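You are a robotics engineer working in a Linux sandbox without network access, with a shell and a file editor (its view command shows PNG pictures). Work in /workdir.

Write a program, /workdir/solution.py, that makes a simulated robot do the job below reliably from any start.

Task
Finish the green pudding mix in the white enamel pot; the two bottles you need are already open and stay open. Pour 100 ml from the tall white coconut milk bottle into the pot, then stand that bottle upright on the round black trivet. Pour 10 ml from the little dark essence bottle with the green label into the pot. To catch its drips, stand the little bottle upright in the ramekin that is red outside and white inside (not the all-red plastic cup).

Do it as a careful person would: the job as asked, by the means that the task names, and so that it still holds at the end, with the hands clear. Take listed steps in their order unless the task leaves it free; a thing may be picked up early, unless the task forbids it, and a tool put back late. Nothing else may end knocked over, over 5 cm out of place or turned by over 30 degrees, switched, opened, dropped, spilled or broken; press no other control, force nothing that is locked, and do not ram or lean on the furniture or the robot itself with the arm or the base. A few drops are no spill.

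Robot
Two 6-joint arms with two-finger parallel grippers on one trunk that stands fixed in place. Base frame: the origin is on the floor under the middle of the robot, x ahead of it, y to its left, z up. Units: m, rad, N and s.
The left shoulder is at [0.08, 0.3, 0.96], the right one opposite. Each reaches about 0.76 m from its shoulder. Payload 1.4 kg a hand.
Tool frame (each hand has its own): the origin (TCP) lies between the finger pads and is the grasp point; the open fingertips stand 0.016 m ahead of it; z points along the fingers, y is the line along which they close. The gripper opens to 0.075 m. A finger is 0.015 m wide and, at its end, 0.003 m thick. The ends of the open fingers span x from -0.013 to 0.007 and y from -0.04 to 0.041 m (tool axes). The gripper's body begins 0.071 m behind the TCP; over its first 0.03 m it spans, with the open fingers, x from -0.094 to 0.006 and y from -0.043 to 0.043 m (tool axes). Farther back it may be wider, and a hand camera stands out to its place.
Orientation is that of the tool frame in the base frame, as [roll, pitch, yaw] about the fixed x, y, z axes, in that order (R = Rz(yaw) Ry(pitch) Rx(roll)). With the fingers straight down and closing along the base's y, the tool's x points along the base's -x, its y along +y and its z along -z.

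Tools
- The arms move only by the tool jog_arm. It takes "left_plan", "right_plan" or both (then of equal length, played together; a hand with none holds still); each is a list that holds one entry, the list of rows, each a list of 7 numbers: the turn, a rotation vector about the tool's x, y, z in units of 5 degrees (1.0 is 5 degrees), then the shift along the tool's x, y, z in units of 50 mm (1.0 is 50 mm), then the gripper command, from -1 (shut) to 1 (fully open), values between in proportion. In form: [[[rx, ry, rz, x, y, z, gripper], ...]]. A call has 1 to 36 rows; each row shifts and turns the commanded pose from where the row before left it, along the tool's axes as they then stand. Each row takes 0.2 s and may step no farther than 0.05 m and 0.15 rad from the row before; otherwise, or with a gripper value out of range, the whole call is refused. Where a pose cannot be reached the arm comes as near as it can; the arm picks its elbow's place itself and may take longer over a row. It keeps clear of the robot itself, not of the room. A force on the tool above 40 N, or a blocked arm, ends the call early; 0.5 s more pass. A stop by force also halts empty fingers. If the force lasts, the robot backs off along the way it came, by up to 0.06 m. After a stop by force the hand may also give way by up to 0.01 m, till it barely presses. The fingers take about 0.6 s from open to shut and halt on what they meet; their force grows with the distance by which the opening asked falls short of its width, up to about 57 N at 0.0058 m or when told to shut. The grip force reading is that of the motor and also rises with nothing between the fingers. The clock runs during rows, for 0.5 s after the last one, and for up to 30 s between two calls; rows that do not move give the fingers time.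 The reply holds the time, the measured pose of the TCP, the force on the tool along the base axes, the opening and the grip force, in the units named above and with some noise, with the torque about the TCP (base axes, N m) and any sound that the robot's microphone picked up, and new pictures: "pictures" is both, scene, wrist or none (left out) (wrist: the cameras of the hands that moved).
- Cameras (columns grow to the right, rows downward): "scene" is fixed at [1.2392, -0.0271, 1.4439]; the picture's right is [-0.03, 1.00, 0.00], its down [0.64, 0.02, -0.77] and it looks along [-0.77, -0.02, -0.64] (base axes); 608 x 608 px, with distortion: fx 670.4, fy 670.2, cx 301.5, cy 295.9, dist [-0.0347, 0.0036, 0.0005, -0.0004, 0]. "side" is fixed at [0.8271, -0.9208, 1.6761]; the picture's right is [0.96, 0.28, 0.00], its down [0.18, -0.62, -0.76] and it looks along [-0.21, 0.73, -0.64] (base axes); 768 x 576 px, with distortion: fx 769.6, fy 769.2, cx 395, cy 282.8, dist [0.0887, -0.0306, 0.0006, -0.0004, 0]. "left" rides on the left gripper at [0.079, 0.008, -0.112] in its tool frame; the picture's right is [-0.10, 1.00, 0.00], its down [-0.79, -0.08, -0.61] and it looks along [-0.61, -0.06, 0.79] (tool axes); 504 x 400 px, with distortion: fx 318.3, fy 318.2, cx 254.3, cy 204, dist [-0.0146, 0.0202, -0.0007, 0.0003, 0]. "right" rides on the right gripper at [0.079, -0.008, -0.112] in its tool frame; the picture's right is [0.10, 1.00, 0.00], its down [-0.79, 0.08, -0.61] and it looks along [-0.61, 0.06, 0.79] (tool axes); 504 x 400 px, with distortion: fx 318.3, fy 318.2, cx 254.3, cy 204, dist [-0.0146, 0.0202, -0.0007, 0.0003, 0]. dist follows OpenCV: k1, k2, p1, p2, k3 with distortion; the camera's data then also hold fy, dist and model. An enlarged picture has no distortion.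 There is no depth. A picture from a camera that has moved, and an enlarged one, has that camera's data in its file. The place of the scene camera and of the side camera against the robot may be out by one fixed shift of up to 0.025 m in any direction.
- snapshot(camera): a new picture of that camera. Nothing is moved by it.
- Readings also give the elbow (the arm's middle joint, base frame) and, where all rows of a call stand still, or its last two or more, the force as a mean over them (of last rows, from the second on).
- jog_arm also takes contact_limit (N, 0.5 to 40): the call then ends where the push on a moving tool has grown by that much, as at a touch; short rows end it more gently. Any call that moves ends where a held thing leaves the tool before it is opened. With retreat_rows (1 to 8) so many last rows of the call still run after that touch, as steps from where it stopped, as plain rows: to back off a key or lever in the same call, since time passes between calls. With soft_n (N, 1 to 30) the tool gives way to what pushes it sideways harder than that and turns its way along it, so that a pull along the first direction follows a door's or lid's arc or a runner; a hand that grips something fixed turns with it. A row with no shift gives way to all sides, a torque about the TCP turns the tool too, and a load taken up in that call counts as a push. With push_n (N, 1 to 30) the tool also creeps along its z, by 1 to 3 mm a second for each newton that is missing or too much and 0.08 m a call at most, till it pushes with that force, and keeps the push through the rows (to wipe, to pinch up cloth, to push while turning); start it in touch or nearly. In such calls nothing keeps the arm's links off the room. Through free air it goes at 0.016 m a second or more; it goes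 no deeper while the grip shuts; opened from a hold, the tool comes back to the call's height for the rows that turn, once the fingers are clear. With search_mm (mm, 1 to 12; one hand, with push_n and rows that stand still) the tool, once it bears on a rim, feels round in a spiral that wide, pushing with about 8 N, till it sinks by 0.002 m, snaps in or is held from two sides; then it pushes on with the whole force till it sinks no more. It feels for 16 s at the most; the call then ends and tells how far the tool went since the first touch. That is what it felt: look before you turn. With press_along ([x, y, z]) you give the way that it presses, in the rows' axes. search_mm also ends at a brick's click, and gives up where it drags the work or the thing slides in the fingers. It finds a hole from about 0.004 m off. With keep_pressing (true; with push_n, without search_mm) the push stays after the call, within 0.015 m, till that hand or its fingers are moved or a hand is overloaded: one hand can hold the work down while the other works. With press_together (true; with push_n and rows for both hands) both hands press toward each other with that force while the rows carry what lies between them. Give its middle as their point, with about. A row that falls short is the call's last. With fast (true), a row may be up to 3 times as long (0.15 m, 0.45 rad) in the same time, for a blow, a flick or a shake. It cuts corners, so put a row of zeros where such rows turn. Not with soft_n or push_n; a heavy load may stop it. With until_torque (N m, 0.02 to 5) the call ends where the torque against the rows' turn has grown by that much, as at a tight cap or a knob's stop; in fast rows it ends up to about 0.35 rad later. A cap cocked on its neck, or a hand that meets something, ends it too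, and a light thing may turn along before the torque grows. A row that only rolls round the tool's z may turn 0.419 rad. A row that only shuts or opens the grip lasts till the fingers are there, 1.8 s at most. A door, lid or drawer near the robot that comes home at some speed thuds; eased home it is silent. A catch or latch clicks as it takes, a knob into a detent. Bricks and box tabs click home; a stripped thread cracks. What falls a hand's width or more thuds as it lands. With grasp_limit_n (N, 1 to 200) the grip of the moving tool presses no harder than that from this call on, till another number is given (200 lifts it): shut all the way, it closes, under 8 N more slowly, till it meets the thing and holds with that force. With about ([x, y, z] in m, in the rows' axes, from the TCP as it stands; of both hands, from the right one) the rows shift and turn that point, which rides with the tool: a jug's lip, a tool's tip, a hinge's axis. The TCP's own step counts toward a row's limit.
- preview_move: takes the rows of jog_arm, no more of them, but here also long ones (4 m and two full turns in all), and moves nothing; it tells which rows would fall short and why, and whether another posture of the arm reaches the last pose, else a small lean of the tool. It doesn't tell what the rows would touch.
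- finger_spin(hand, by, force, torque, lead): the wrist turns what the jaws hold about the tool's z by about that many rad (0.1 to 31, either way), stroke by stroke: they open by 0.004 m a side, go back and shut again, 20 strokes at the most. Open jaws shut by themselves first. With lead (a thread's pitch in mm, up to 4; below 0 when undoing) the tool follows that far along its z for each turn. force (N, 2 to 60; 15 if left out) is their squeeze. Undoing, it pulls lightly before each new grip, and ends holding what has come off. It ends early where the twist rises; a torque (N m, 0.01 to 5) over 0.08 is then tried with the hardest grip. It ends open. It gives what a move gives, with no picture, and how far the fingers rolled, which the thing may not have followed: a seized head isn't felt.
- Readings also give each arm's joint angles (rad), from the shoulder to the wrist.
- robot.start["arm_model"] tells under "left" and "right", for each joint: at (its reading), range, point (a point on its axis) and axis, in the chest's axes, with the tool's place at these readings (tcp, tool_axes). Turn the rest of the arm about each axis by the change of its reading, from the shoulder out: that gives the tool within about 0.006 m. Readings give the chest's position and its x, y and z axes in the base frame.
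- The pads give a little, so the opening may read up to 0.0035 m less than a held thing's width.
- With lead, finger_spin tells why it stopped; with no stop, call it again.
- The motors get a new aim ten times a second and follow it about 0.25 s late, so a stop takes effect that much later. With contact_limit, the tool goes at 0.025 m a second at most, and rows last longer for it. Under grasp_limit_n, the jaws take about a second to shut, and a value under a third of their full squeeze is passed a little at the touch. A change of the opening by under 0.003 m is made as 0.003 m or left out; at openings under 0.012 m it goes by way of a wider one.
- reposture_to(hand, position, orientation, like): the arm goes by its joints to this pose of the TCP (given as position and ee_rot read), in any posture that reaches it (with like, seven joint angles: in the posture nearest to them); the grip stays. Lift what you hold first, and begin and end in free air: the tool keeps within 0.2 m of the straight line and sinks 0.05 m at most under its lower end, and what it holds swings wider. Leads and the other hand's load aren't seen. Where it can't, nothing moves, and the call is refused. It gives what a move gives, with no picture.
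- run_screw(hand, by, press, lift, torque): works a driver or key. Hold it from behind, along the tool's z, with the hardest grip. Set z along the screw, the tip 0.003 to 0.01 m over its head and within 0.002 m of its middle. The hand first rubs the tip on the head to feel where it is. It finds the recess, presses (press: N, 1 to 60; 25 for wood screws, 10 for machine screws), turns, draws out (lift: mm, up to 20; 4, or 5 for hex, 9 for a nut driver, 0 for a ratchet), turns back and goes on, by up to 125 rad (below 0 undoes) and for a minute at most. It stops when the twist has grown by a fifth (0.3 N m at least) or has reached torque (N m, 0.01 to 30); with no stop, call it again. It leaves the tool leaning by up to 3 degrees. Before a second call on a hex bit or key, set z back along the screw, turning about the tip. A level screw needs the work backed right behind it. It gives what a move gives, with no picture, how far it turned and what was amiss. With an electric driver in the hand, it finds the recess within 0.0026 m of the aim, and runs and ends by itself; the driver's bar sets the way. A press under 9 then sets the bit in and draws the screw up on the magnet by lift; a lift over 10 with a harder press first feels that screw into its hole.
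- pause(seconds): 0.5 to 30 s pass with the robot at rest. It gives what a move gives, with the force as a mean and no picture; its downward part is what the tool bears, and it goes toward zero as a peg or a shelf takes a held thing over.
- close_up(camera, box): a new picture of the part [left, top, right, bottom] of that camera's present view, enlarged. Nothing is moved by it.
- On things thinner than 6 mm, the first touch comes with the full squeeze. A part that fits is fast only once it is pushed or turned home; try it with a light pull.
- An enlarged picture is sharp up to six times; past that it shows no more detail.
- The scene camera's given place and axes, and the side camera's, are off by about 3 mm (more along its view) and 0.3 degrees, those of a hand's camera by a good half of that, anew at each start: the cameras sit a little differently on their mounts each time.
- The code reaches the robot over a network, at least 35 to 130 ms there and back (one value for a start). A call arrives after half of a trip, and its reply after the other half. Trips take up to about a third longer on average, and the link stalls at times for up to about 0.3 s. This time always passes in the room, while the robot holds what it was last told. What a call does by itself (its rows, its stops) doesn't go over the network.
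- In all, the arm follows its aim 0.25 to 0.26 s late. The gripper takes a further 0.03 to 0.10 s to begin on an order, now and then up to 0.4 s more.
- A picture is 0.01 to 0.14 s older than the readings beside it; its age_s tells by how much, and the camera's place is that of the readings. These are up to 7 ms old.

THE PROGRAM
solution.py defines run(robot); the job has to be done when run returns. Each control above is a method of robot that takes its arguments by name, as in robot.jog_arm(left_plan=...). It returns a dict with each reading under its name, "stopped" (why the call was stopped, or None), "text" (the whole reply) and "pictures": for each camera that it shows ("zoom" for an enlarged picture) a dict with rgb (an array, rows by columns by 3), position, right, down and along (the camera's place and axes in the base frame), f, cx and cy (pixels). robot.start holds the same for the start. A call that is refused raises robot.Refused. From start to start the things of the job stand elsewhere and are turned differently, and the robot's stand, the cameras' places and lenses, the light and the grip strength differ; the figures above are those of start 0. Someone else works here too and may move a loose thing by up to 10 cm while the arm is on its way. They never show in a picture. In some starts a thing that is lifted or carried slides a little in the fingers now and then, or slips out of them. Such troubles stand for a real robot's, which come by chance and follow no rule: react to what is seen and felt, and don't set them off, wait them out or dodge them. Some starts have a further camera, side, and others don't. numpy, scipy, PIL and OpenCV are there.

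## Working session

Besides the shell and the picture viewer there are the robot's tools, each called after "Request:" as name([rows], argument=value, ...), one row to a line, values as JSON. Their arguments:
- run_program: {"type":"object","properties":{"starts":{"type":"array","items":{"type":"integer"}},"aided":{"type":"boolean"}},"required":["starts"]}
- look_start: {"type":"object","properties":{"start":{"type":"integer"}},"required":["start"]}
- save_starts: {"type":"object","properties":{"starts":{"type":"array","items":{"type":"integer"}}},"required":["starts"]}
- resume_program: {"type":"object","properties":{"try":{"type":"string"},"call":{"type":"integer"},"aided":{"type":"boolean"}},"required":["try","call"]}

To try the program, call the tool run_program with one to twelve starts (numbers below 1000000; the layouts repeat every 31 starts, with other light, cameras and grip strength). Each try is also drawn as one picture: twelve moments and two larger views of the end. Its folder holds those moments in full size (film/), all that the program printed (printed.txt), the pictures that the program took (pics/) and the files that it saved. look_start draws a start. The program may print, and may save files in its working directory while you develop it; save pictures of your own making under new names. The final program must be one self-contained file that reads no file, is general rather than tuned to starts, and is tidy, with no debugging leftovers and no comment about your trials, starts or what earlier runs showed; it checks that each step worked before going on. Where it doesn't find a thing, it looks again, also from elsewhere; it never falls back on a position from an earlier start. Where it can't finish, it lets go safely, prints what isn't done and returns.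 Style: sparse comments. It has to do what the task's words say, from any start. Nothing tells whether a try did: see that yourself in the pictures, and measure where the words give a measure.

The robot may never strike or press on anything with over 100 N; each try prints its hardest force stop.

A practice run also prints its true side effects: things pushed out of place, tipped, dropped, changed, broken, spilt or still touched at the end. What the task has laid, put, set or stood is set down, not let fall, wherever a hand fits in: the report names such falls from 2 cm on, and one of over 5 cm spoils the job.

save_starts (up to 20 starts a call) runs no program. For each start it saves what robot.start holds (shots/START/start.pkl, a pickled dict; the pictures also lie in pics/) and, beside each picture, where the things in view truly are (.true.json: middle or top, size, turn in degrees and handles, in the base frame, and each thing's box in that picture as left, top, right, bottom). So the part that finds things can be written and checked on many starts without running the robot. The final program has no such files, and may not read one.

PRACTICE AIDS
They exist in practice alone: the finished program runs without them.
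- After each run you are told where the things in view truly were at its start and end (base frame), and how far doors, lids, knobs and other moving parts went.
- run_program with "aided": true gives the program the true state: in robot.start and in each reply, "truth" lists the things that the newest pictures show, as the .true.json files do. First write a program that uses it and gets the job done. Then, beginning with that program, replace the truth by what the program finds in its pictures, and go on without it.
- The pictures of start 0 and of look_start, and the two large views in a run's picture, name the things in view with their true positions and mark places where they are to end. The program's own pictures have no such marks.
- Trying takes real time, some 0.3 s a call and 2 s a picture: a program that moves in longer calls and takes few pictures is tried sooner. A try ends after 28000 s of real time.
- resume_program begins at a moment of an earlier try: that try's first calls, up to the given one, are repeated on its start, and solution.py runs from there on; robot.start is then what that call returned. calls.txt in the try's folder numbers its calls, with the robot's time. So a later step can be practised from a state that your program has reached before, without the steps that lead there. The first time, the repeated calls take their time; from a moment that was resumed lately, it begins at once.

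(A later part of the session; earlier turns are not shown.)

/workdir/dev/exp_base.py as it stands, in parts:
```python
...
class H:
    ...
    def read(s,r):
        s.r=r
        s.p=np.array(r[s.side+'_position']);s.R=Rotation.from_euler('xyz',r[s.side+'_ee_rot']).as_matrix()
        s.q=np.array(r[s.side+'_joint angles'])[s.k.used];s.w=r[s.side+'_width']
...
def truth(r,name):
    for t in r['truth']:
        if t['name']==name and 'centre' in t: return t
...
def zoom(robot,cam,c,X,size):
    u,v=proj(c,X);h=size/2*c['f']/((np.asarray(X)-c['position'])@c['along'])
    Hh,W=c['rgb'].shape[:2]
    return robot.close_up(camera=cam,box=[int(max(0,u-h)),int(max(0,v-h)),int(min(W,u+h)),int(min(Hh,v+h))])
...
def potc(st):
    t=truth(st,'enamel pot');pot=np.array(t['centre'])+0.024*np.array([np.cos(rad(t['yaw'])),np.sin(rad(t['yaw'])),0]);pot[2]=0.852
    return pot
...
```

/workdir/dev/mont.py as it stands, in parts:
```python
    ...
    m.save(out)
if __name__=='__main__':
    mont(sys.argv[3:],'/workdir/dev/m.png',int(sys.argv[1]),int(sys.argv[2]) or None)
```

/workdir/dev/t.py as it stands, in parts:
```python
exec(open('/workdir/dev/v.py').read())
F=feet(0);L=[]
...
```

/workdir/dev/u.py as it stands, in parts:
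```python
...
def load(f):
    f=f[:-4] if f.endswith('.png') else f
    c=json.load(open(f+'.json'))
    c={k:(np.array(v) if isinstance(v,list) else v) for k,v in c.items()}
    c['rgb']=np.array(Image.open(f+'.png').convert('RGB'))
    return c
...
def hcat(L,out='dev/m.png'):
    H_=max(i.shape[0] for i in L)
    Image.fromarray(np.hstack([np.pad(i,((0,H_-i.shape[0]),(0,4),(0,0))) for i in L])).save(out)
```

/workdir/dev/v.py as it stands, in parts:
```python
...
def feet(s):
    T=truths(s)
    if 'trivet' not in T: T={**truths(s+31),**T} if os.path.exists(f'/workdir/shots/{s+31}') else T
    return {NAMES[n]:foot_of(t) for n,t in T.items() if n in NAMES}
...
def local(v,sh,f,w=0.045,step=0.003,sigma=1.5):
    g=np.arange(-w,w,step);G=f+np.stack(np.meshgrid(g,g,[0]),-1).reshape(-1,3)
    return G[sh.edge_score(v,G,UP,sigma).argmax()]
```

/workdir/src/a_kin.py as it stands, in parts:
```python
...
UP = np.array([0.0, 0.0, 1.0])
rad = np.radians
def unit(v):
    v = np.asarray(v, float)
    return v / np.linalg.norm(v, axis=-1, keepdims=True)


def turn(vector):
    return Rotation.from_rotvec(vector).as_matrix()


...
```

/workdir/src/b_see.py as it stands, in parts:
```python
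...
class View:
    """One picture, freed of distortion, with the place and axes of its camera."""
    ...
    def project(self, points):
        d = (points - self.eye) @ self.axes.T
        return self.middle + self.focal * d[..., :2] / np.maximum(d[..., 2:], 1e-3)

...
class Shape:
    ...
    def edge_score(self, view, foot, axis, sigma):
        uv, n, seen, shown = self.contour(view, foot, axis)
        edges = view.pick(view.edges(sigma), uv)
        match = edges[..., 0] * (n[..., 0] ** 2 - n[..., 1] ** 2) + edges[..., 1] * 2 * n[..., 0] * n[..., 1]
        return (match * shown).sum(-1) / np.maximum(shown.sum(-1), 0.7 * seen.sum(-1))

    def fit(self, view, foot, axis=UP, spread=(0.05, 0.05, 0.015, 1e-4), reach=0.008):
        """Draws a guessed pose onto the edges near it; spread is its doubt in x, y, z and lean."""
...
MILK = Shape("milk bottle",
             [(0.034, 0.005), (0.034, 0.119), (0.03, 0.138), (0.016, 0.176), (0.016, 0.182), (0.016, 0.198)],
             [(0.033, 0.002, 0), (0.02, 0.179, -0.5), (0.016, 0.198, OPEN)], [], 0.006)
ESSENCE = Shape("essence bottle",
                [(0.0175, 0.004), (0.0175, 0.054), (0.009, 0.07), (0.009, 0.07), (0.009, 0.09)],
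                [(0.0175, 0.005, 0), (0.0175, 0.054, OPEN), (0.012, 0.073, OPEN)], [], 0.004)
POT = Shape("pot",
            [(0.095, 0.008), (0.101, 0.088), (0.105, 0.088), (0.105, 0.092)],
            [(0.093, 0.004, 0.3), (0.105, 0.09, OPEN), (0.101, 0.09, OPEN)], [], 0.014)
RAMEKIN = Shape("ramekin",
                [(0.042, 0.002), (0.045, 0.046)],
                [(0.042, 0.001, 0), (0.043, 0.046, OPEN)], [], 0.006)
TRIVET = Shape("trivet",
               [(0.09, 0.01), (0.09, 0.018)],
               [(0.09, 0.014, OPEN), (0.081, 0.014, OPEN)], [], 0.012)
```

View /workdir/dev/m.png

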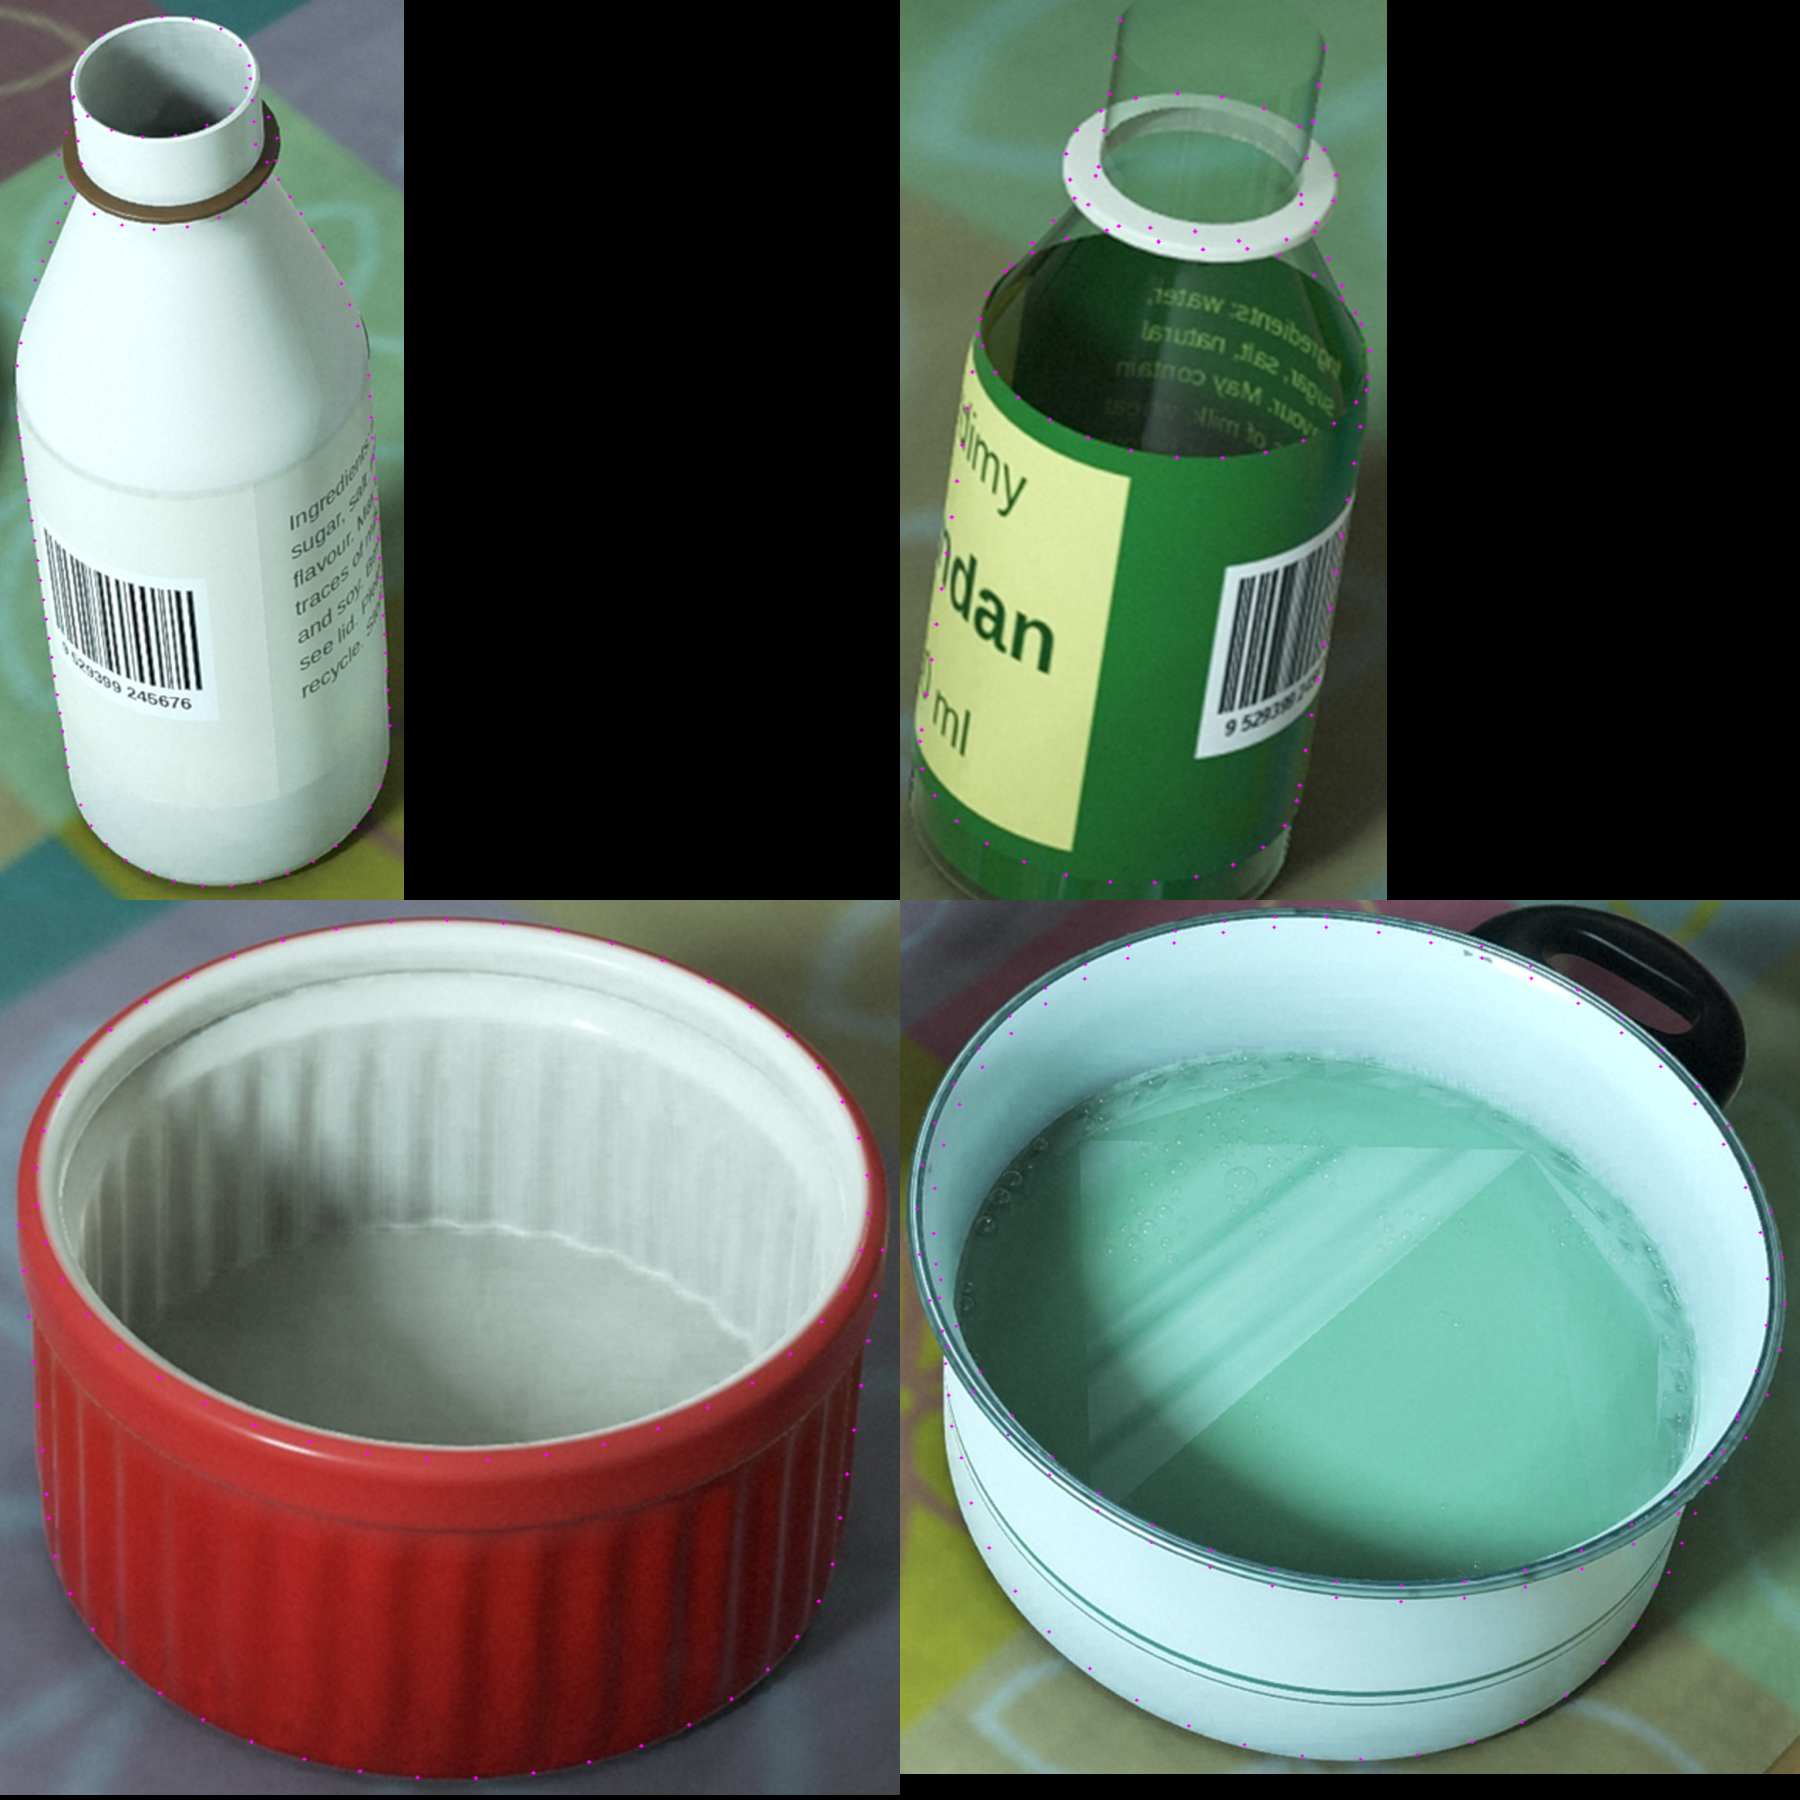

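```bash
cd /workdir; cat > dev/e6.py <<'E'
def run(robot):
    st=robot.start
    for cam in ('scene','side'):
        if cam not in st['pictures']: continue
        c=st['pictures'][cam]
        for name,size in (('coconut milk bottle',0.27),('pandan essence bottle',0.17),('ramekin',0.17),('enamel pot',0.29),('trivet',0.25)):
            t=truth(st,name)
            if t is None: continue
            X=np.array(t['centre'])
            if name=='enamel pot': X=potc(st)-0.035*UP
            try: zoom(robot,cam,c,X,size)
            except Exception as e: print(cam,name,e)
E
cat src/a_kin.py dev/exp_base.py dev/e6.py > solution.py
```

```text
(no output)
```

Request:
run_program(starts=[0,2,3,7,9,11,13,18,20,26], aided=true)

```text
start 0: the program ran to its end; ended at 1 s after 10 calls; force stops 0; side effects: none; picture: runs/008_start0/film.png
truly, at the start (base frame, m): coconut milk bottle middle [0.706, -0.119, 0.859], turned -64.0 degrees; enamel pot middle [0.722, 0.099, 0.806], turned -45.0 degrees; trivet top [0.63, -0.282, 0.778], turned 121.0 degrees; pandan essence bottle middle [0.375, 0.162, 0.805], turned 10.0 degrees; ramekin middle [0.477, -0.008, 0.783], turned -29.0 degrees; fluted pudding mould middle [0.423, 0.338, 0.795], turned -45.0 degrees; gas knob middle [0.224, 0.421, 0.807], turned to 0.0 degrees (shut 0.0, open 170.0); cartridge cover middle [0.347, 0.533, 0.842], turned to -0.0 degrees (shut 0.0, open 120.0); cartridge lock middle [0.366, 0.525, 0.798], slid to 0.0 (shut 0.0, open 0.01); trivet middle [0.63, -0.282, 0.769], turned 121.0 degrees; banana slice middle [0.567, 0.448, 0.768], turned -167.0 degrees; lid middle [0.622, 0.297, 0.767], turned -45.0 degrees; banana slice middle [0.547, 0.477, 0.768], turned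 -150.0 degrees; banana slice middle [0.601, 0.439, 0.768], turned -178.0 degrees; banana slice middle [0.58, 0.482, 0.768], turned -141.0 degrees; banana slice middle [0.55, 0.512, 0.768], turned 125.0 degrees
truly, at the end (base frame, m): coconut milk bottle middle [0.706, -0.119, 0.859], turned -64.0 degrees; enamel pot middle [0.722, 0.099, 0.806], turned -45.0 degrees; trivet top [0.63, -0.282, 0.778], turned 121.0 degrees; pandan essence bottle middle [0.375, 0.162, 0.805], turned 10.0 degrees; ramekin middle [0.477, -0.008, 0.783], turned -29.0 degrees; fluted pudding mould middle [0.423, 0.338, 0.795], turned -45.0 degrees; gas knob middle [0.224, 0.421, 0.807], turned to 0.0 degrees (shut 0.0, open 170.0); cartridge cover middle [0.347, 0.533, 0.842], turned to -0.0 degrees (shut 0.0, open 120.0); cartridge lock middle [0.366, 0.525, 0.798], slid to 0.0 (shut 0.0, open 0.01); trivet middle [0.63, -0.282, 0.769], turned 121.0 degrees; banana slice middle [0.567, 0.448, 0.768], turned -167.0 degrees; lid middle [0.622, 0.297, 0.767], turned -45.0 degrees; banana slice middle [0.547, 0.477, 0.768], turned -150.0 degrees; banana slice middle [0.601, 0.439, 0.768], turned -178.0 degrees; banana slice middle [0.58, 0.482, 0.768], turned -141.0 degrees; banana slice middle [0.55, 0.512, 0.768], turned 125.0 degrees
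truly, parts that move: gas knob turns from 0 (shut) to 170 (open) degrees: 0 at the start, 0 to 0 on the way, 0 at the end; cartridge cover turns from 0 (shut) to 120 (open) degrees: -0 at the start, -0 to -0 on the way, -0 at the end; cartridge lock slides from 0 (shut) to 10 (open) mm: 0 at the start, 0 to 0 on the way, 0 at the end

start 2: the program ran to its end; ended at 1 s after 10 calls; force stops 0; side effects: none; picture: runs/008_start2/film.png
truly, at the start (base frame, m): coconut milk bottle middle [0.757, -0.064, 0.859], turned -45.0 degrees; enamel pot middle [0.678, 0.172, 0.806], turned -34.0 degrees; trivet top [0.581, -0.134, 0.778], turned 150.0 degrees; pandan essence bottle middle [0.362, 0.086, 0.805], turned 113.0 degrees; ramekin middle [0.389, -0.035, 0.783], turned 59.0 degrees; fluted pudding mould middle [0.423, 0.409, 0.795], turned -45.0 degrees; lid middle [0.622, 0.368, 0.767], turned -45.0 degrees; gas knob middle [0.224, 0.492, 0.807], turned to 0.0 degrees (shut 0.0, open 170.0); trivet middle [0.581, -0.134, 0.769], turned 150.0 degrees; banana slice middle [0.567, 0.519, 0.768], turned -167.0 degrees; cartridge lock middle [0.366, 0.596, 0.798], slid to 0.0 (shut 0.0, open 0.01); cartridge cover middle [0.347, 0.604, 0.842], turned to -0.0 degrees (shut 0.0, open 120.0); banana slice middle [0.547, 0.548, 0.768], turned -150.0 degrees; banana slice middle [0.601, 0.51, 0.768], turned -178.0 degrees; gas cartridge middle [0.33, 0.599, 0.807], turned -45.0 degrees; banana slice middle [0.58, 0.553, 0.768], turned -141.0 degrees
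truly, at the end (base frame, m): coconut milk bottle middle [0.757, -0.064, 0.859], turned -45.0 degrees; enamel pot middle [0.678, 0.172, 0.806], turned -34.0 degrees; trivet top [0.581, -0.134, 0.778], turned 150.0 degrees; pandan essence bottle middle [0.362, 0.086, 0.805], turned 113.0 degrees; ramekin middle [0.389, -0.035, 0.783], turned 59.0 degrees; fluted pudding mould middle [0.423, 0.409, 0.795], turned -45.0 degrees; lid middle [0.622, 0.368, 0.767], turned -45.0 degrees; gas knob middle [0.224, 0.492, 0.807], turned to 0.0 degrees (shut 0.0, open 170.0); trivet middle [0.581, -0.134, 0.769], turned 150.0 degrees; banana slice middle [0.567, 0.519, 0.768], turned -167.0 degrees; cartridge lock middle [0.366, 0.596, 0.798], slid to 0.0 (shut 0.0, open 0.01); cartridge cover middle [0.347, 0.604, 0.842], turned to -0.0 degrees (shut 0.0, open 120.0); banana slice middle [0.547, 0.548, 0.768], turned -150.0 degrees; banana slice middle [0.601, 0.51, 0.768], turned -178.0 degrees; gas cartridge middle [0.33, 0.599, 0.807], turned -45.0 degrees; banana slice middle [0.58, 0.553, 0.768], turned -141.0 degrees
truly, parts that move: gas knob turns from 0 (shut) to 170 (open) degrees: 0 at the start, 0 to 0 on the way, 0 at the end; cartridge lock slides from 0 (shut) to 10 (open) mm: 0 at the start, 0 to 0 on the way, 0 at the end; cartridge cover turns from 0 (shut) to 120 (open) degrees: -0 at the start, -0 to -0 on the way, -0 at the end

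start 3: the program ran to its end; ended at 1 s after 10 calls; force stops 0; side effects: none; picture: runs/008_start3/film.png
truly, at the start (base frame, m): coconut milk bottle middle [0.721, -0.099, 0.859], turned -45.0 degrees; enamel pot middle [0.631, 0.112, 0.806], turned 40.0 degrees; trivet top [0.559, -0.22, 0.778], turned 54.0 degrees; pandan essence bottle middle [0.39, 0.093, 0.805], turned 65.0 degrees; ramekin middle [0.322, -0.011, 0.783], turned 69.0 degrees; fluted pudding mould middle [0.387, 0.373, 0.795], turned -45.0 degrees; trivet middle [0.559, -0.22, 0.769], turned 54.0 degrees; lid middle [0.587, 0.332, 0.767], turned -45.0 degrees; banana slice middle [0.531, 0.484, 0.768], turned -167.0 degrees; banana slice middle [0.511, 0.512, 0.768], turned -150.0 degrees; banana slice middle [0.565, 0.475, 0.768], turned -178.0 degrees; gas knob middle [0.189, 0.456, 0.807], turned to 0.0 degrees (shut 0.0, open 170.0); cartridge lock middle [0.331, 0.56, 0.798], slid to 0.0 (shut 0.0, open 0.01); cartridge cover middle [0.312, 0.569, 0.842], turned to -0.0 degrees (shut 0.0, open 120.0); banana slice middle [0.544, 0.518, 0.768], turned -141.0 degrees; banana slice middle [0.515, 0.547, 0.768], turned 125.0 degrees
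truly, at the end (base frame, m): coconut milk bottle middle [0.721, -0.099, 0.859], turned -45.0 degrees; enamel pot middle [0.631, 0.112, 0.806], turned 40.0 degrees; trivet top [0.559, -0.22, 0.778], turned 54.0 degrees; pandan essence bottle middle [0.39, 0.093, 0.805], turned 65.0 degrees; ramekin middle [0.322, -0.011, 0.783], turned 69.0 degrees; fluted pudding mould middle [0.387, 0.373, 0.795], turned -45.0 degrees; trivet middle [0.559, -0.22, 0.769], turned 54.0 degrees; lid middle [0.587, 0.332, 0.767], turned -45.0 degrees; banana slice middle [0.531, 0.484, 0.768], turned -167.0 degrees; banana slice middle [0.511, 0.512, 0.768], turned -150.0 degrees; banana slice middle [0.565, 0.475, 0.768], turned -178.0 degrees; gas knob middle [0.189, 0.456, 0.807], turned to 0.0 degrees (shut 0.0, open 170.0); cartridge lock middle [0.331, 0.56, 0.798], slid to 0.0 (shut 0.0, open 0.01); cartridge cover middle [0.312, 0.569, 0.842], turned to -0.0 degrees (shut 0.0, open 120.0); banana slice middle [0.544, 0.518, 0.768], turned -141.0 degrees; banana slice middle [0.515, 0.547, 0.768], turned 125.0 degrees
truly, parts that move: gas knob turns from 0 (shut) to 170 (open) degrees: 0 at the start, 0 to 0 on the way, 0 at the end; cartridge lock slides from 0 (shut) to 10 (open) mm: 0 at the start, 0 to 0 on the way, 0 at the end; cartridge cover turns from 0 (shut) to 120 (open) degrees: -0 at the start, -0 to -0 on the way, -0 at the end

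start 7: the program ran to its end; ended at 1 s after 10 calls; force stops 0; side effects: none; picture: runs/008_start7/film.png
truly, at the start (base frame, m): coconut milk bottle middle [0.59, -0.23, 0.859], turned -90.0 degrees; enamel pot middle [0.702, -0.028, 0.806], turned -96.0 degrees; trivet top [0.406, -0.107, 0.778], turned 103.0 degrees; pandan essence bottle middle [0.475, 0.27, 0.805], turned 43.0 degrees; ramekin middle [0.347, 0.12, 0.783], turned 3.0 degrees; trivet middle [0.406, -0.107, 0.769], turned 103.0 degrees; ladle middle [0.625, -0.417, 0.802], turned -101.0 degrees; fluted pudding mould middle [0.688, 0.34, 0.795], turned -90.0 degrees; gas knob middle [0.606, 0.539, 0.807], turned to 0.0 degrees (shut 0.0, open 170.0); lid middle [0.73, -0.25, 0.768], turned -90.0 degrees; spoon middle [0.72, -0.4, 0.769], turned -90.0 degrees; lid middle [0.8, 0.17, 0.767], turned -90.0 degrees; cartridge cover middle [0.773, 0.532, 0.842], turned to -0.0 degrees (shut 0.0, open 120.0); cartridge lock middle [0.78, 0.512, 0.798], slid to 0.0 (shut 0.0, open 0.01)
truly, at the end (base frame, m): coconut milk bottle middle [0.59, -0.23, 0.859], turned -90.0 degrees; enamel pot middle [0.702, -0.028, 0.806], turned -96.0 degrees; trivet top [0.406, -0.107, 0.778], turned 103.0 degrees; pandan essence bottle middle [0.475, 0.27, 0.805], turned 43.0 degrees; ramekin middle [0.347, 0.12, 0.783], turned 3.0 degrees; trivet middle [0.406, -0.107, 0.769], turned 103.0 degrees; ladle middle [0.625, -0.417, 0.802], turned -101.0 degrees; fluted pudding mould middle [0.688, 0.34, 0.795], turned -90.0 degrees; gas knob middle [0.606, 0.539, 0.807], turned to 0.0 degrees (shut 0.0, open 170.0); lid middle [0.73, -0.25, 0.768], turned -90.0 degrees; spoon middle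 [0.72, -0.4, 0.769], turned -90.0 degrees; lid middle [0.8, 0.17, 0.767], turned -90.0 degrees; cartridge cover middle [0.773, 0.532, 0.842], turned to -0.0 degrees (shut 0.0, open 120.0); cartridge lock middle [0.78, 0.512, 0.798], slid to 0.0 (shut 0.0, open 0.01)
truly, parts that move: gas knob turns from 0 (shut) to 170 (open) degrees: 0 at the start, 0 to 0 on the way, 0 at the end; cartridge cover turns from 0 (shut) to 120 (open) degrees: -0 at the start, -0 to -0 on the way, -0 at the end; cartridge lock slides from 0 (shut) to 10 (open) mm: 0 at the start, 0 to 0 on the way, 0 at the end

start 9: the program ran to its end; ended at 1 s after 10 calls; force stops 0; side effects: none; picture: runs/008_start9/film.png
truly, at the start (base frame, m): coconut milk bottle middle [0.686, -0.064, 0.859], turned -45.0 degrees; enamel pot middle [0.652, 0.17, 0.806], turned -45.0 degrees; trivet top [0.636, -0.263, 0.778], turned -32.0 degrees; pandan essence bottle middle [0.446, 0.11, 0.805], turned -99.0 degrees; ramekin middle [0.366, -0.013, 0.783], turned -2.0 degrees; fluted pudding mould middle [0.352, 0.409, 0.795], turned -45.0 degrees; lid middle [0.552, 0.368, 0.767], turned -45.0 degrees; trivet middle [0.636, -0.263, 0.769], turned -32.0 degrees; banana slice middle [0.496, 0.519, 0.768], turned -167.0 degrees; banana slice middle [0.53, 0.51, 0.768], turned -178.0 degrees; banana slice middle [0.476, 0.548, 0.768], turned -150.0 degrees; banana slice middle [0.509, 0.553, 0.768], turned -141.0 degrees; banana slice middle [0.561, 0.525, 0.768], turned 141.0 degrees; banana slice middle [0.54, 0.55, 0.768], turned -117.0 degrees; plate for the banana slices middle [0.525, 0.561, 0.77], turned -45.0 degrees; banana slice middle [0.479, 0.582, 0.768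], turned 125.0 degrees
truly, at the end (base frame, m): coconut milk bottle middle [0.686, -0.064, 0.859], turned -45.0 degrees; enamel pot middle [0.652, 0.17, 0.806], turned -45.0 degrees; trivet top [0.636, -0.263, 0.778], turned -32.0 degrees; pandan essence bottle middle [0.446, 0.11, 0.805], turned -99.0 degrees; ramekin middle [0.366, -0.013, 0.783], turned -2.0 degrees; fluted pudding mould middle [0.352, 0.409, 0.795], turned -45.0 degrees; lid middle [0.552, 0.368, 0.767], turned -45.0 degrees; trivet middle [0.636, -0.263, 0.769], turned -32.0 degrees; banana slice middle [0.496, 0.519, 0.768], turned -167.0 degrees; banana slice middle [0.53, 0.51, 0.768], turned -178.0 degrees; banana slice middle [0.476, 0.548, 0.768], turned -150.0 degrees; banana slice middle [0.509, 0.553, 0.768], turned -141.0 degrees; banana slice middle [0.561, 0.525, 0.768], turned 141.0 degrees; banana slice middle [0.54, 0.55, 0.768], turned -117.0 degrees; plate for the banana slices middle [0.525, 0.561, 0.77], turned -45.0 degrees; banana slice middle [0.479, 0.582, 0.768], turned 125.0 degrees

start 11: the program ran to its end; ended at 1 s after 10 calls; force stops 0; side effects: none; picture: runs/008_start11/film.png
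truly, at the start (base frame, m): coconut milk bottle middle [0.766, -0.093, 0.859], turned -51.0 degrees; enamel pot middle [0.758, 0.134, 0.806], turned -45.0 degrees; trivet top [0.654, -0.213, 0.778], turned 34.0 degrees; pandan essence bottle middle [0.549, 0.064, 0.805], turned -9.0 degrees; ramekin middle [0.441, -0.006, 0.783], turned 127.0 degrees; fluted pudding mould middle [0.458, 0.373, 0.795], turned -45.0 degrees; gas knob middle [0.26, 0.456, 0.807], turned to 0.0 degrees (shut 0.0, open 170.0); cartridge cover middle [0.382, 0.569, 0.842], turned to -0.0 degrees (shut 0.0, open 120.0); cartridge lock middle [0.402, 0.56, 0.798], slid to 0.0 (shut 0.0, open 0.01); lid middle [0.658, 0.332, 0.767], turned -45.0 degrees; trivet middle [0.654, -0.213, 0.769], turned 34.0 degrees; banana slice middle [0.602, 0.484, 0.768], turned -167.0 degrees; banana slice middle [0.582, 0.512, 0.768], turned -150.0 degrees; banana slice middle [0.636, 0.475, 0.768], turned -178.0 degrees; banana slice middle [0.615, 0.518, 0.768], turned -141.0 degrees; banana slice middle [0.585, 0.547, 0.768], turned 125.0 degrees
truly, at the end (base frame, m): coconut milk bottle middle [0.766, -0.093, 0.859], turned -51.0 degrees; enamel pot middle [0.758, 0.134, 0.806], turned -45.0 degrees; trivet top [0.654, -0.213, 0.778], turned 34.0 degrees; pandan essence bottle middle [0.549, 0.064, 0.805], turned -9.0 degrees; ramekin middle [0.441, -0.006, 0.783], turned 127.0 degrees; fluted pudding mould middle [0.458, 0.373, 0.795], turned -45.0 degrees; gas knob middle [0.26, 0.456, 0.807], turned to 0.0 degrees (shut 0.0, open 170.0); cartridge cover middle [0.382, 0.569, 0.842], turned to -0.0 degrees (shut 0.0, open 120.0); cartridge lock middle [0.402, 0.56, 0.798], slid to 0.0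 (shut 0.0, open 0.01); lid middle [0.658, 0.332, 0.767], turned -45.0 degrees; trivet middle [0.654, -0.213, 0.769], turned 34.0 degrees; banana slice middle [0.602, 0.484, 0.768], turned -167.0 degrees; banana slice middle [0.582, 0.512, 0.768], turned -150.0 degrees; banana slice middle [0.636, 0.475, 0.768], turned -178.0 degrees; banana slice middle [0.615, 0.518, 0.768], turned -141.0 degrees; banana slice middle [0.585, 0.547, 0.768], turned 125.0 degrees
truly, parts that move: gas knob turns from 0 (shut) to 170 (open) degrees: 0 at the start, 0 to 0 on the way, 0 at the end; cartridge cover turns from 0 (shut) to 120 (open) degrees: -0 at the start, -0 to -0 on the way, -0 at the end; cartridge lock slides from 0 (shut) to 10 (open) mm: 0 at the start, 0 to 0 on the way, 0 at the end

start 13: the program ran to its end; ended at 1 s after 10 calls; force stops 0; side effects: none; picture: runs/008_start13/film.png
truly, at the start (base frame, m): coconut milk bottle middle [0.792, -0.099, 0.859], turned -45.0 degrees; enamel pot middle [0.758, 0.134, 0.806], turned -45.0 degrees; trivet top [0.67, -0.245, 0.778], turned 166.0 degrees; pandan essence bottle middle [0.391, 0.088, 0.805], turned -79.0 degrees; ramekin middle [0.408, -0.03, 0.783], turned 117.0 degrees; fluted pudding mould middle [0.458, 0.373, 0.795], turned -45.0 degrees; gas knob middle [0.26, 0.456, 0.807], turned to 0.0 degrees (shut 0.0, open 170.0); cartridge cover middle [0.382, 0.569, 0.842], turned to -0.0 degrees (shut 0.0, open 120.0); cartridge lock middle [0.402, 0.56, 0.798], slid to 0.0 (shut 0.0, open 0.01); lid middle [0.658, 0.332, 0.767], turned -45.0 degrees; trivet middle [0.67, -0.245, 0.769], turned 166.0 degrees; banana slice middle [0.602, 0.484, 0.768], turned -167.0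 degrees; banana slice middle [0.582, 0.512, 0.768], turned -150.0 degrees; banana slice middle [0.636, 0.475, 0.768], turned -178.0 degrees; banana slice middle [0.615, 0.518, 0.768], turned -141.0 degrees; banana slice middle [0.585, 0.547, 0.768], turned 125.0 degrees
truly, at the end (base frame, m): coconut milk bottle middle [0.792, -0.099, 0.859], turned -45.0 degrees; enamel pot middle [0.758, 0.134, 0.806], turned -45.0 degrees; trivet top [0.67, -0.245, 0.778], turned 166.0 degrees; pandan essence bottle middle [0.391, 0.088, 0.805], turned -79.0 degrees; ramekin middle [0.408, -0.03, 0.783], turned 117.0 degrees; fluted pudding mould middle [0.458, 0.373, 0.795], turned -45.0 degrees; gas knob middle [0.26, 0.456, 0.807], turned to 0.0 degrees (shut 0.0, open 170.0); cartridge cover middle [0.382, 0.569, 0.842], turned to -0.0 degrees (shut 0.0, open 120.0); cartridge lock middle [0.402, 0.56, 0.798], slid to 0.0 (shut 0.0, open 0.01); lid middle [0.658, 0.332, 0.767], turned -45.0 degrees; trivet middle [0.67, -0.245, 0.769], turned 166.0 degrees; banana slice middle [0.602, 0.484, 0.768], turned -167.0 degrees; banana slice middle [0.582, 0.512, 0.768], turned -150.0 degrees; banana slice middle [0.636, 0.475, 0.768], turned -178.0 degrees; banana slice middle [0.615, 0.518, 0.768], turned -141.0 degrees; banana slice middle [0.585, 0.547, 0.768], turned 125.0 degrees
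truly, parts that move: gas knob turns from 0 (shut) to 170 (open) degrees: 0 at the start, 0 to 0 on the way, 0 at the end; cartridge cover turns from 0 (shut) to 120 (open) degrees: -0 at the start, -0 to -0 on the way, -0 at the end; cartridge lock slides from 0 (shut) to 10 (open) mm: 0 at the start, 0 to 0 on the way, 0 at the end

start 18: the program ran to its end; ended at 1 s after 10 calls; force stops 0; side effects: none; picture: runs/008_start18/film.png
truly, at the start (base frame, m): coconut milk bottle middle [0.721, -0.099, 0.859], turned -45.0 degrees; enamel pot middle [0.661, 0.101, 0.806], turned -47.0 degrees; trivet top [0.503, -0.154, 0.778], turned 31.0 degrees; pandan essence bottle middle [0.474, 0.052, 0.805], turned -2.0 degrees; ramekin middle [0.303, 0.08, 0.783], turned 86.0 degrees; fluted pudding mould middle [0.387, 0.373, 0.795], turned -45.0 degrees; trivet middle [0.503, -0.154, 0.769], turned 31.0 degrees; lid middle [0.587, 0.332, 0.767], turned -45.0 degrees; banana slice middle [0.531, 0.484, 0.768], turned -167.0 degrees; banana slice middle [0.511, 0.512, 0.768], turned -150.0 degrees; banana slice middle [0.565, 0.475, 0.768], turned -178.0 degrees; gas knob middle [0.189, 0.456, 0.807], turned to 0.0 degrees (shut 0.0, open 170.0); cartridge lock middle [0.331, 0.56, 0.798], slid to 0.0 (shut 0.0, open 0.01); cartridge cover middle [0.312, 0.569, 0.842], turned to -0.0 degrees (shut 0.0, open 120.0); banana slice middle [0.544, 0.518, 0.768], turned -141.0 degrees; banana slice middle [0.515, 0.547, 0.768], turned 125.0 degrees
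truly, at the end (base frame, m): coconut milk bottle middle [0.721, -0.099, 0.859], turned -45.0 degrees; enamel pot middle [0.661, 0.101, 0.806], turned -47.0 degrees; trivet top [0.503, -0.154, 0.778], turned 31.0 degrees; pandan essence bottle middle [0.474, 0.052, 0.805], turned -2.0 degrees; ramekin middle [0.303, 0.08, 0.783], turned 86.0 degrees; fluted pudding mould middle [0.387, 0.373, 0.795], turned -45.0 degrees; trivet middle [0.503, -0.154, 0.769], turned 31.0 degrees; lid middle [0.587, 0.332, 0.767], turned -45.0 degrees; banana slice middle [0.531, 0.484, 0.768], turned -167.0 degrees; banana slice middle [0.511, 0.512, 0.768], turned -150.0 degrees; banana slice middle [0.565, 0.475, 0.768], turned -178.0 degrees; gas knob middle [0.189, 0.456, 0.807], turned to 0.0 degrees (shut 0.0, open 170.0); cartridge lock middle [0.331, 0.56, 0.798], slid to 0.0 (shut 0.0, open 0.01); cartridge cover middle [0.312, 0.569, 0.842], turned to -0.0 degrees (shut 0.0, open 120.0); banana slice middle [0.544, 0.518, 0.768], turned -141.0 degrees; banana slice middle [0.515, 0.547, 0.768], turned 125.0 degrees
truly, parts that move: gas knob turns from 0 (shut) to 170 (open) degrees: 0 at the start, 0 to 0 on the way, 0 at the end; cartridge lock slides from 0 (shut) to 10 (open) mm: 0 at the start, 0 to 0 on the way, 0 at the end; cartridge cover turns from 0 (shut) to 120 (open) degrees: -0 at the start, -0 to -0 on the way, -0 at the end

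start 20: the program ran to its end; ended at 2 s after 10 calls; force stops 0; side effects: none; picture: runs/008_start20/film.png
truly, at the start (base frame, m): coconut milk bottle middle [0.721, -0.028, 0.859], turned -45.0 degrees; enamel pot middle [0.687, 0.205, 0.806], turned -45.0 degrees; trivet top [0.589, -0.156, 0.778], turned 1.0 degrees; pandan essence bottle middle [0.34, 0.142, 0.805], turned 98.0 degrees; ramekin middle [0.491, 0.032, 0.783], turned 105.0 degrees; fluted pudding mould middle [0.387, 0.444, 0.795], turned -45.0 degrees; lid middle [0.587, 0.403, 0.767], turned -45.0 degrees; trivet middle [0.589, -0.156, 0.769], turned 1.0 degrees; banana slice middle [0.531, 0.554, 0.768], turned -167.0 degrees; gas knob middle [0.189, 0.527, 0.807], turned to 0.0 degrees (shut 0.0, open 170.0); banana slice middle [0.565, 0.545, 0.768], turned -178.0 degrees; banana slice middle [0.511, 0.583, 0.768], turned -150.0 degrees; banana slice middle [0.544, 0.588, 0.768], turned -141.0 degrees; banana slice middle [0.597, 0.56, 0.768], turned 141.0 degrees; cartridge lock middle [0.331, 0.631, 0.798], slid to 0.0 (shut 0.0, open 0.01); cartridge cover middle [0.312, 0.64, 0.842], turned to -0.0 degrees (shut 0.0, open 120.0)
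truly, at the end (base frame, m): coconut milk bottle middle [0.721, -0.028, 0.859], turned -45.0 degrees; enamel pot middle [0.687, 0.205, 0.806], turned -45.0 degrees; trivet top [0.589, -0.156, 0.778], turned 1.0 degrees; pandan essence bottle middle [0.34, 0.142, 0.805], turned 98.0 degrees; ramekin middle [0.491, 0.032, 0.783], turned 105.0 degrees; fluted pudding mould middle [0.387, 0.444, 0.795], turned -45.0 degrees; lid middle [0.587, 0.403, 0.767], turned -45.0 degrees; trivet middle [0.589, -0.156, 0.769], turned 1.0 degrees; banana slice middle [0.531, 0.554, 0.768], turned -167.0 degrees; gas knob middle [0.189, 0.527, 0.807], turned to 0.0 degrees (shut 0.0, open 170.0); banana slice middle [0.565, 0.545, 0.768], turned -178.0 degrees; banana slice middle [0.511, 0.583, 0.768], turned -150.0 degrees; banana slice middle [0.544, 0.588, 0.768], turned -141.0 degrees; banana slice middle [0.597, 0.56, 0.768], turned 141.0 degrees; cartridge lock middle [0.331, 0.631, 0.798], slid to 0.0 (shut 0.0, open 0.01); cartridge cover middle [0.312, 0.64, 0.842], turned to -0.0 degrees (shut 0.0, open 120.0)
truly, parts that move: gas knob turns from 0 (shut) to 170 (open) degrees: 0 at the start, 0 to 0 on the way, 0 at the end; cartridge lock slides from 0 (shut) to 10 (open) mm: 0 at the start, 0 to 0 on the way, 0 at the end; cartridge cover turns from 0 (shut) to 120 (open) degrees: -0 at the start, -0 to -0 on the way, -0 at the end

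start 26: the program ran to its end; ended at 1 s after 10 calls; force stops 0; side effects: none; picture: runs/008_start26/film.png
truly, at the start (base frame, m): coconut milk bottle middle [0.757, -0.134, 0.859], turned -45.0 degrees; enamel pot middle [0.722, 0.099, 0.806], turned -45.0 degrees; trivet top [0.615, -0.233, 0.778], turned -45.0 degrees; pandan essence bottle middle [0.361, 0.008, 0.805], turned 152.0 degrees; ramekin middle [0.486, -0.139, 0.783], turned -124.0 degrees; fluted pudding mould middle [0.423, 0.338, 0.795], turned -45.0 degrees; gas knob middle [0.224, 0.421, 0.807], turned to 0.0 degrees (shut 0.0, open 170.0); cartridge cover middle [0.347, 0.533, 0.842], turned to -0.0 degrees (shut 0.0, open 120.0); cartridge lock middle [0.366, 0.525, 0.798], slid to 0.0 (shut 0.0, open 0.01); trivet middle [0.615, -0.233, 0.769], turned -45.0 degrees; banana slice middle [0.567, 0.448, 0.768], turned -167.0 degrees; lid middle [0.622, 0.297, 0.767], turned -45.0 degrees; banana slice middle [0.547, 0.477, 0.768], turned -150.0 degrees; banana slice middle [0.601, 0.439, 0.768], turned -178.0 degrees; banana slice middle [0.58, 0.482, 0.768], turned -141.0 degrees; banana slice middle [0.55, 0.512, 0.768], turned 125.0 degrees
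truly, at the end (base frame, m): coconut milk bottle middle [0.757, -0.134, 0.859], turned -45.0 degrees; enamel pot middle [0.722, 0.099, 0.806], turned -45.0 degrees; trivet top [0.615, -0.233, 0.778], turned -45.0 degrees; pandan essence bottle middle [0.361, 0.008, 0.805], turned 152.0 degrees; ramekin middle [0.486, -0.139, 0.783], turned -124.0 degrees; fluted pudding mould middle [0.423, 0.338, 0.795], turned -45.0 degrees; gas knob middle [0.224, 0.421, 0.807], turned to 0.0 degrees (shut 0.0, open 170.0); cartridge cover middle [0.347, 0.533, 0.842], turned to -0.0 degrees (shut 0.0, open 120.0); cartridge lock middle [0.366, 0.525, 0.798], slid to 0.0 (shut 0.0, open 0.01); trivet middle [0.615, -0.233, 0.769], turned -45.0 degrees; banana slice middle [0.567, 0.448, 0.768], turned -167.0 degrees; lid middle [0.622, 0.297, 0.767], turned -45.0 degrees; banana slice middle [0.547, 0.477, 0.768], turned -150.0 degrees; banana slice middle [0.601, 0.439, 0.768], turned -178.0 degrees; banana slice middle [0.58, 0.482, 0.768], turned -141.0 degrees; banana slice middle [0.55, 0.512, 0.768], turned 125.0 degrees
truly, parts that move: gas knob turns from 0 (shut) to 170 (open) degrees: 0 at the start, 0 to 0 on the way, 0 at the end; cartridge cover turns from 0 (shut) to 120 (open) degrees: -0 at the start, -0 to -0 on the way, -0 at the end; cartridge lock slides from 0 (shut) to 10 (open) mm: 0 at the start, 0 to 0 on the way, 0 at the end
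```

```bash
cd /workdir; ls runs; ls runs/*_start9/pics
```

```text
003_start0
004_start0
005_start0
006_start0
007_start0
007_start14
008_start0
008_start11
008_start13
008_start18
008_start2
008_start20
008_start26
008_start3
008_start7
008_start9
000_left.json
000_left.png
000_right.json
000_right.png
000_scene.json
000_scene.png
000_side.json
000_side.png
001_zoom.json
001_zoom.png
002_zoom.json
002_zoom.png
003_zoom.json
003_zoom.png
004_zoom.json
004_zoom.png
005_zoom.json
005_zoom.png
006_zoom.json
006_zoom.png
007_zoom.json
007_zoom.png
008_zoom.json
008_zoom.png
009_zoom.json
009_zoom.png
010_zoom.json
010_zoom.png
```

```bash
cd /workdir; cat > dev/cal.py <<'E'
exec(open('/workdir/dev/v.py').read())
old=pickle.load(open('dev/fits.pkl','rb'))
ORDER=(MILK,ESSENCE,RAMEKIN,POT,TRIVET)
cams={}
for s in (0,2,3,7,9,11,13,18,20,26):
    F=feet(s)
    for ci,c in enumerate(('scene','side')):
        obs=[]
        for i,sh in enumerate(ORDER):
            v=View(load(f'runs/008_start{s}/pics/{1+ci*5+i:03d}_zoom'))
            g=local(v,sh,old[s,c][sh.name],0.008,0.001,4);f,a=sh.fit(v,g,spread=(0.05,0.05,0.02,1e-4),reach=0.002)
            m=sh.height/2*UP if sh is not POT else 0.08*UP
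            obs.append((F[sh]+m,unit(f+m-v.eye),sh.edge_score(v,f,a,1.0)))
        X=np.array([o[0] for o in obs]);D=np.array([o[1] for o in obs])
        def res(x): return np.r_[(unit(X-v.eye-x[:3])-D@turn(x[3:]).T).ravel()/0.0004,x[3:]/rad(0.2)]
        r=optimize.least_squares(res,np.zeros(6),loss='soft_l1');x=r.x
        print(s,c,(x[:3]*1000).round(1),np.degrees(x[3:]).round(2),(np.linalg.norm(res(x)[:15].reshape(5,3),axis=1)*0.4).round(1),np.round([o[2] for o in obs],2))
        cams[s,c]=x
pickle.dump(cams,open('dev/cams.pkl','wb'))
E
python dev/cal.py
cat > dev/cal2.py <<'E'
exec(open('/workdir/dev/v.py').read())
cams=pickle.load(open('dev/cams.pkl','rb'))
ORDER=(MILK,ESSENCE,RAMEKIN,POT,TRIVET)
def views(sh):
    i=ORDER.index(sh)
    for (s,c),x in cams.items():
        v=View(load(f'runs/008_start{s}/pics/{1+(c=="side")*5+i:03d}_zoom'),x[:3]);v.axes=v.axes@turn(x[3:]).T
        yield v,feet(s)[sh]
def accum(sh,r0,r1,z0,z1,st):
    rs=np.arange(r0,r1,st);zs=np.arange(z1,z0,-st);A=np.zeros((len(zs),len(rs),3));n=0
    for v,f in views(sh):
        f2,_=sh.fit(v,f,spread=(0.01,0.01,1e-5,1e-4),reach=0.001)
        e=unit((v.eye-f)*[1,1,0]);lat=np.cross(UP,e);f=f+lat*((f2-f)@lat)
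        g=np.hypot(*[np.linalg.norm(cv2.Sobel(v.log,cv2.CV_32F,*o,scale=1/8),axis=2) for o in((1,0),(0,1))]);g=g/(g+0.08)
        for k,angs in enumerate((np.arange(-40,41,8),np.r_[np.arange(60,121,12),-np.arange(60,121,12)],np.arange(140,221,8))):
            for a in rad(angs):
                X=f+rs[None,:,None]*(e*np.cos(a)+lat*np.sin(a))+zs[:,None,None]*UP
                uv=v.project(X).astype(np.float32);A[...,k]+=cv2.remap(g,uv[...,0],uv[...,1],cv2.INTER_LINEAR)/len(angs)
        n+=1
    A/=n;A-=np.percentile(A,10,axis=(0,1));im=(255*np.clip(A/A.max((0,1)),0,1)).astype(np.uint8);im=np.ascontiguousarray(im)
    for z in np.arange(np.ceil(z0/.005)*.005,z1,0.005):
        y=min(int(round((z1-z)/st)),len(im)-1);im[y,::6]=255;cv2.putText(im,str(int(round(z*1000))),(0,y),0,0.35,(255,255,0))
    for r in np.arange(np.ceil(r0/.005)*.005,r1-st,0.005):
        x=int(round((r-r0)/st));im[::6,x]=255;cv2.putText(im,str(int(round(r*1000))),(x,len(im)-3),0,0.35,(255,255,0))
    return im
if __name__=='__main__':
  hcat([accum(MILK,0.008,0.04,-0.005,0.21,0.0002),accum(ESSENCE,0.004,0.023,-0.005,0.1,0.0001),accum(RAMEKIN,0.03,0.05,-0.005,0.052,0.0001),accum(POT,0.08,0.11,-0.005,0.1,0.0001),accum(TRIVET,0.07,0.1,-0.005,0.025,0.0001)])
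E
time python dev/cal2.py
```

```text
0 scene [-11.9   2.5  -5.8] [0.43 0.25 0.1 ] [0.1 0.3 0.9 0.  0.3] [0.63 0.51 0.76 0.79 0.64]
0 side [-8.8 -1.8 -5.3] [ 0.1   0.07 -0.02] [0.1 0.3 0.3 0.4 0.3] [0.63 0.49 0.73 0.64 0.6 ]
2 scene [ 21.4  -7.5 -13.2] [ 0.09  0.24 -0.15] [0.3 0.5 0.8 0.7 0.8] [0.66 0.59 0.81 0.54 0.61]
2 side [15.7  0.  -8.9] [-0.04 -0.04 -0.04] [0.2 0.6 0.5 0.1 0.2] [0.66 0.7  0.67 0.75 0.37]
3 scene [ 0.5 13.4 -3.8] [ 0.13 -0.26  0.05] [0.1 0.8 0.4 0.7 0.3] [0.68 0.58 0.79 0.71 0.62]
3 side [-0.3  9.8 -9.6] [ 0.11 -0.06  0.08] [0.4 0.8 0.4 0.2 0.7] [0.62 0.54 0.81 0.74 0.48]
7 scene [-6.   6.1 -7.5] [-0.02  0.09 -0.21] [1.  0.2 0.6 0.6 0.4] [0.62 0.7  0.75 0.64 0.61]
7 side [-15.7   7.9  -5.1] [ 0.09 -0.32  0.07] [0.1 0.1 0.4 0.3 0.4] [0.68 0.47 0.7  0.47 0.47]
9 scene [15.1  2.5 -9.1] [ 0.33 -0.08 -0.17] [0.5 0.2 0.7 0.1 0.4] [0.67 0.46 0.75 0.67 0.46]
9 side [16.7  4.7 -7. ] [ 0.11 -0.02 -0.21] [0.4 0.2 0.3 0.1 0.2] [0.62 0.44 0.8  0.76 0.6 ]
11 scene [13.1 -7.7 -8.5] [ 0.1  -0.01 -0.16] [0.2 0.5 0.1 0.2 0.1] [0.7  0.56 0.82 0.75 0.6 ]
11 side [17.2 -3.3 -5.1] [ 0.29  0.04 -0.08] [0.6 0.7 1.4 0.1 0.8] [0.58 0.62 0.8  0.6  0.59]
13 scene [ -6.5 -12.9  -9. ] [ 0.04 -0.24  0.04] [0.1 0.9 1.5 0.2 0.3] [0.71 0.6  0.81 0.75 0.55]
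13 side [ -1.7 -14.9  -7.1] [ 0.12 -0.03  0.01] [0.  0.5 0.6 0.2 0.3] [0.56 0.46 0.8  0.74 0.66]
18 scene [-6.1  9.8 -8.2] [0.2  0.03 0.04] [0.1 0.1 0.4 0.1 0.4] [0.64 0.47 0.75 0.75 0.49]
18 side [-6.5  9.5 -9.7] [ 0.1   0.   -0.04] [0.8 0.6 0.1 0.6 0.6] [0.58 0.52 0.69 0.56 0.54]
20 scene [  9.3  -8.4 -11.6] [-0.27 -0.26  0.11] [0.7 0.5 0.1 0.3 0.5] [0.64 0.51 0.8  0.74 0.37]
20 side [ 5.4 -9.6 -6. ] [-0.09 -0.14  0.02] [0.3 1.1 1.2 1.1 0.3] [0.81 0.55 0.78 0.62 0.63]
26 scene [13.   9.5 -4.5] [ 0.19 -0.2   0.16] [1.2 0.5 0.6 0.7 0.9] [0.52 0.66 0.75 0.68 0.48]
26 side [  8.3   5.3 -10.1] [0.05 0.1  0.1 ] [0.2 0.2 0.6 0.1 0.3] [0.64 0.57 0.73 0.4  0.49]
real	0m30.412s
user	0m29.590s
sys	0m1.725s
```

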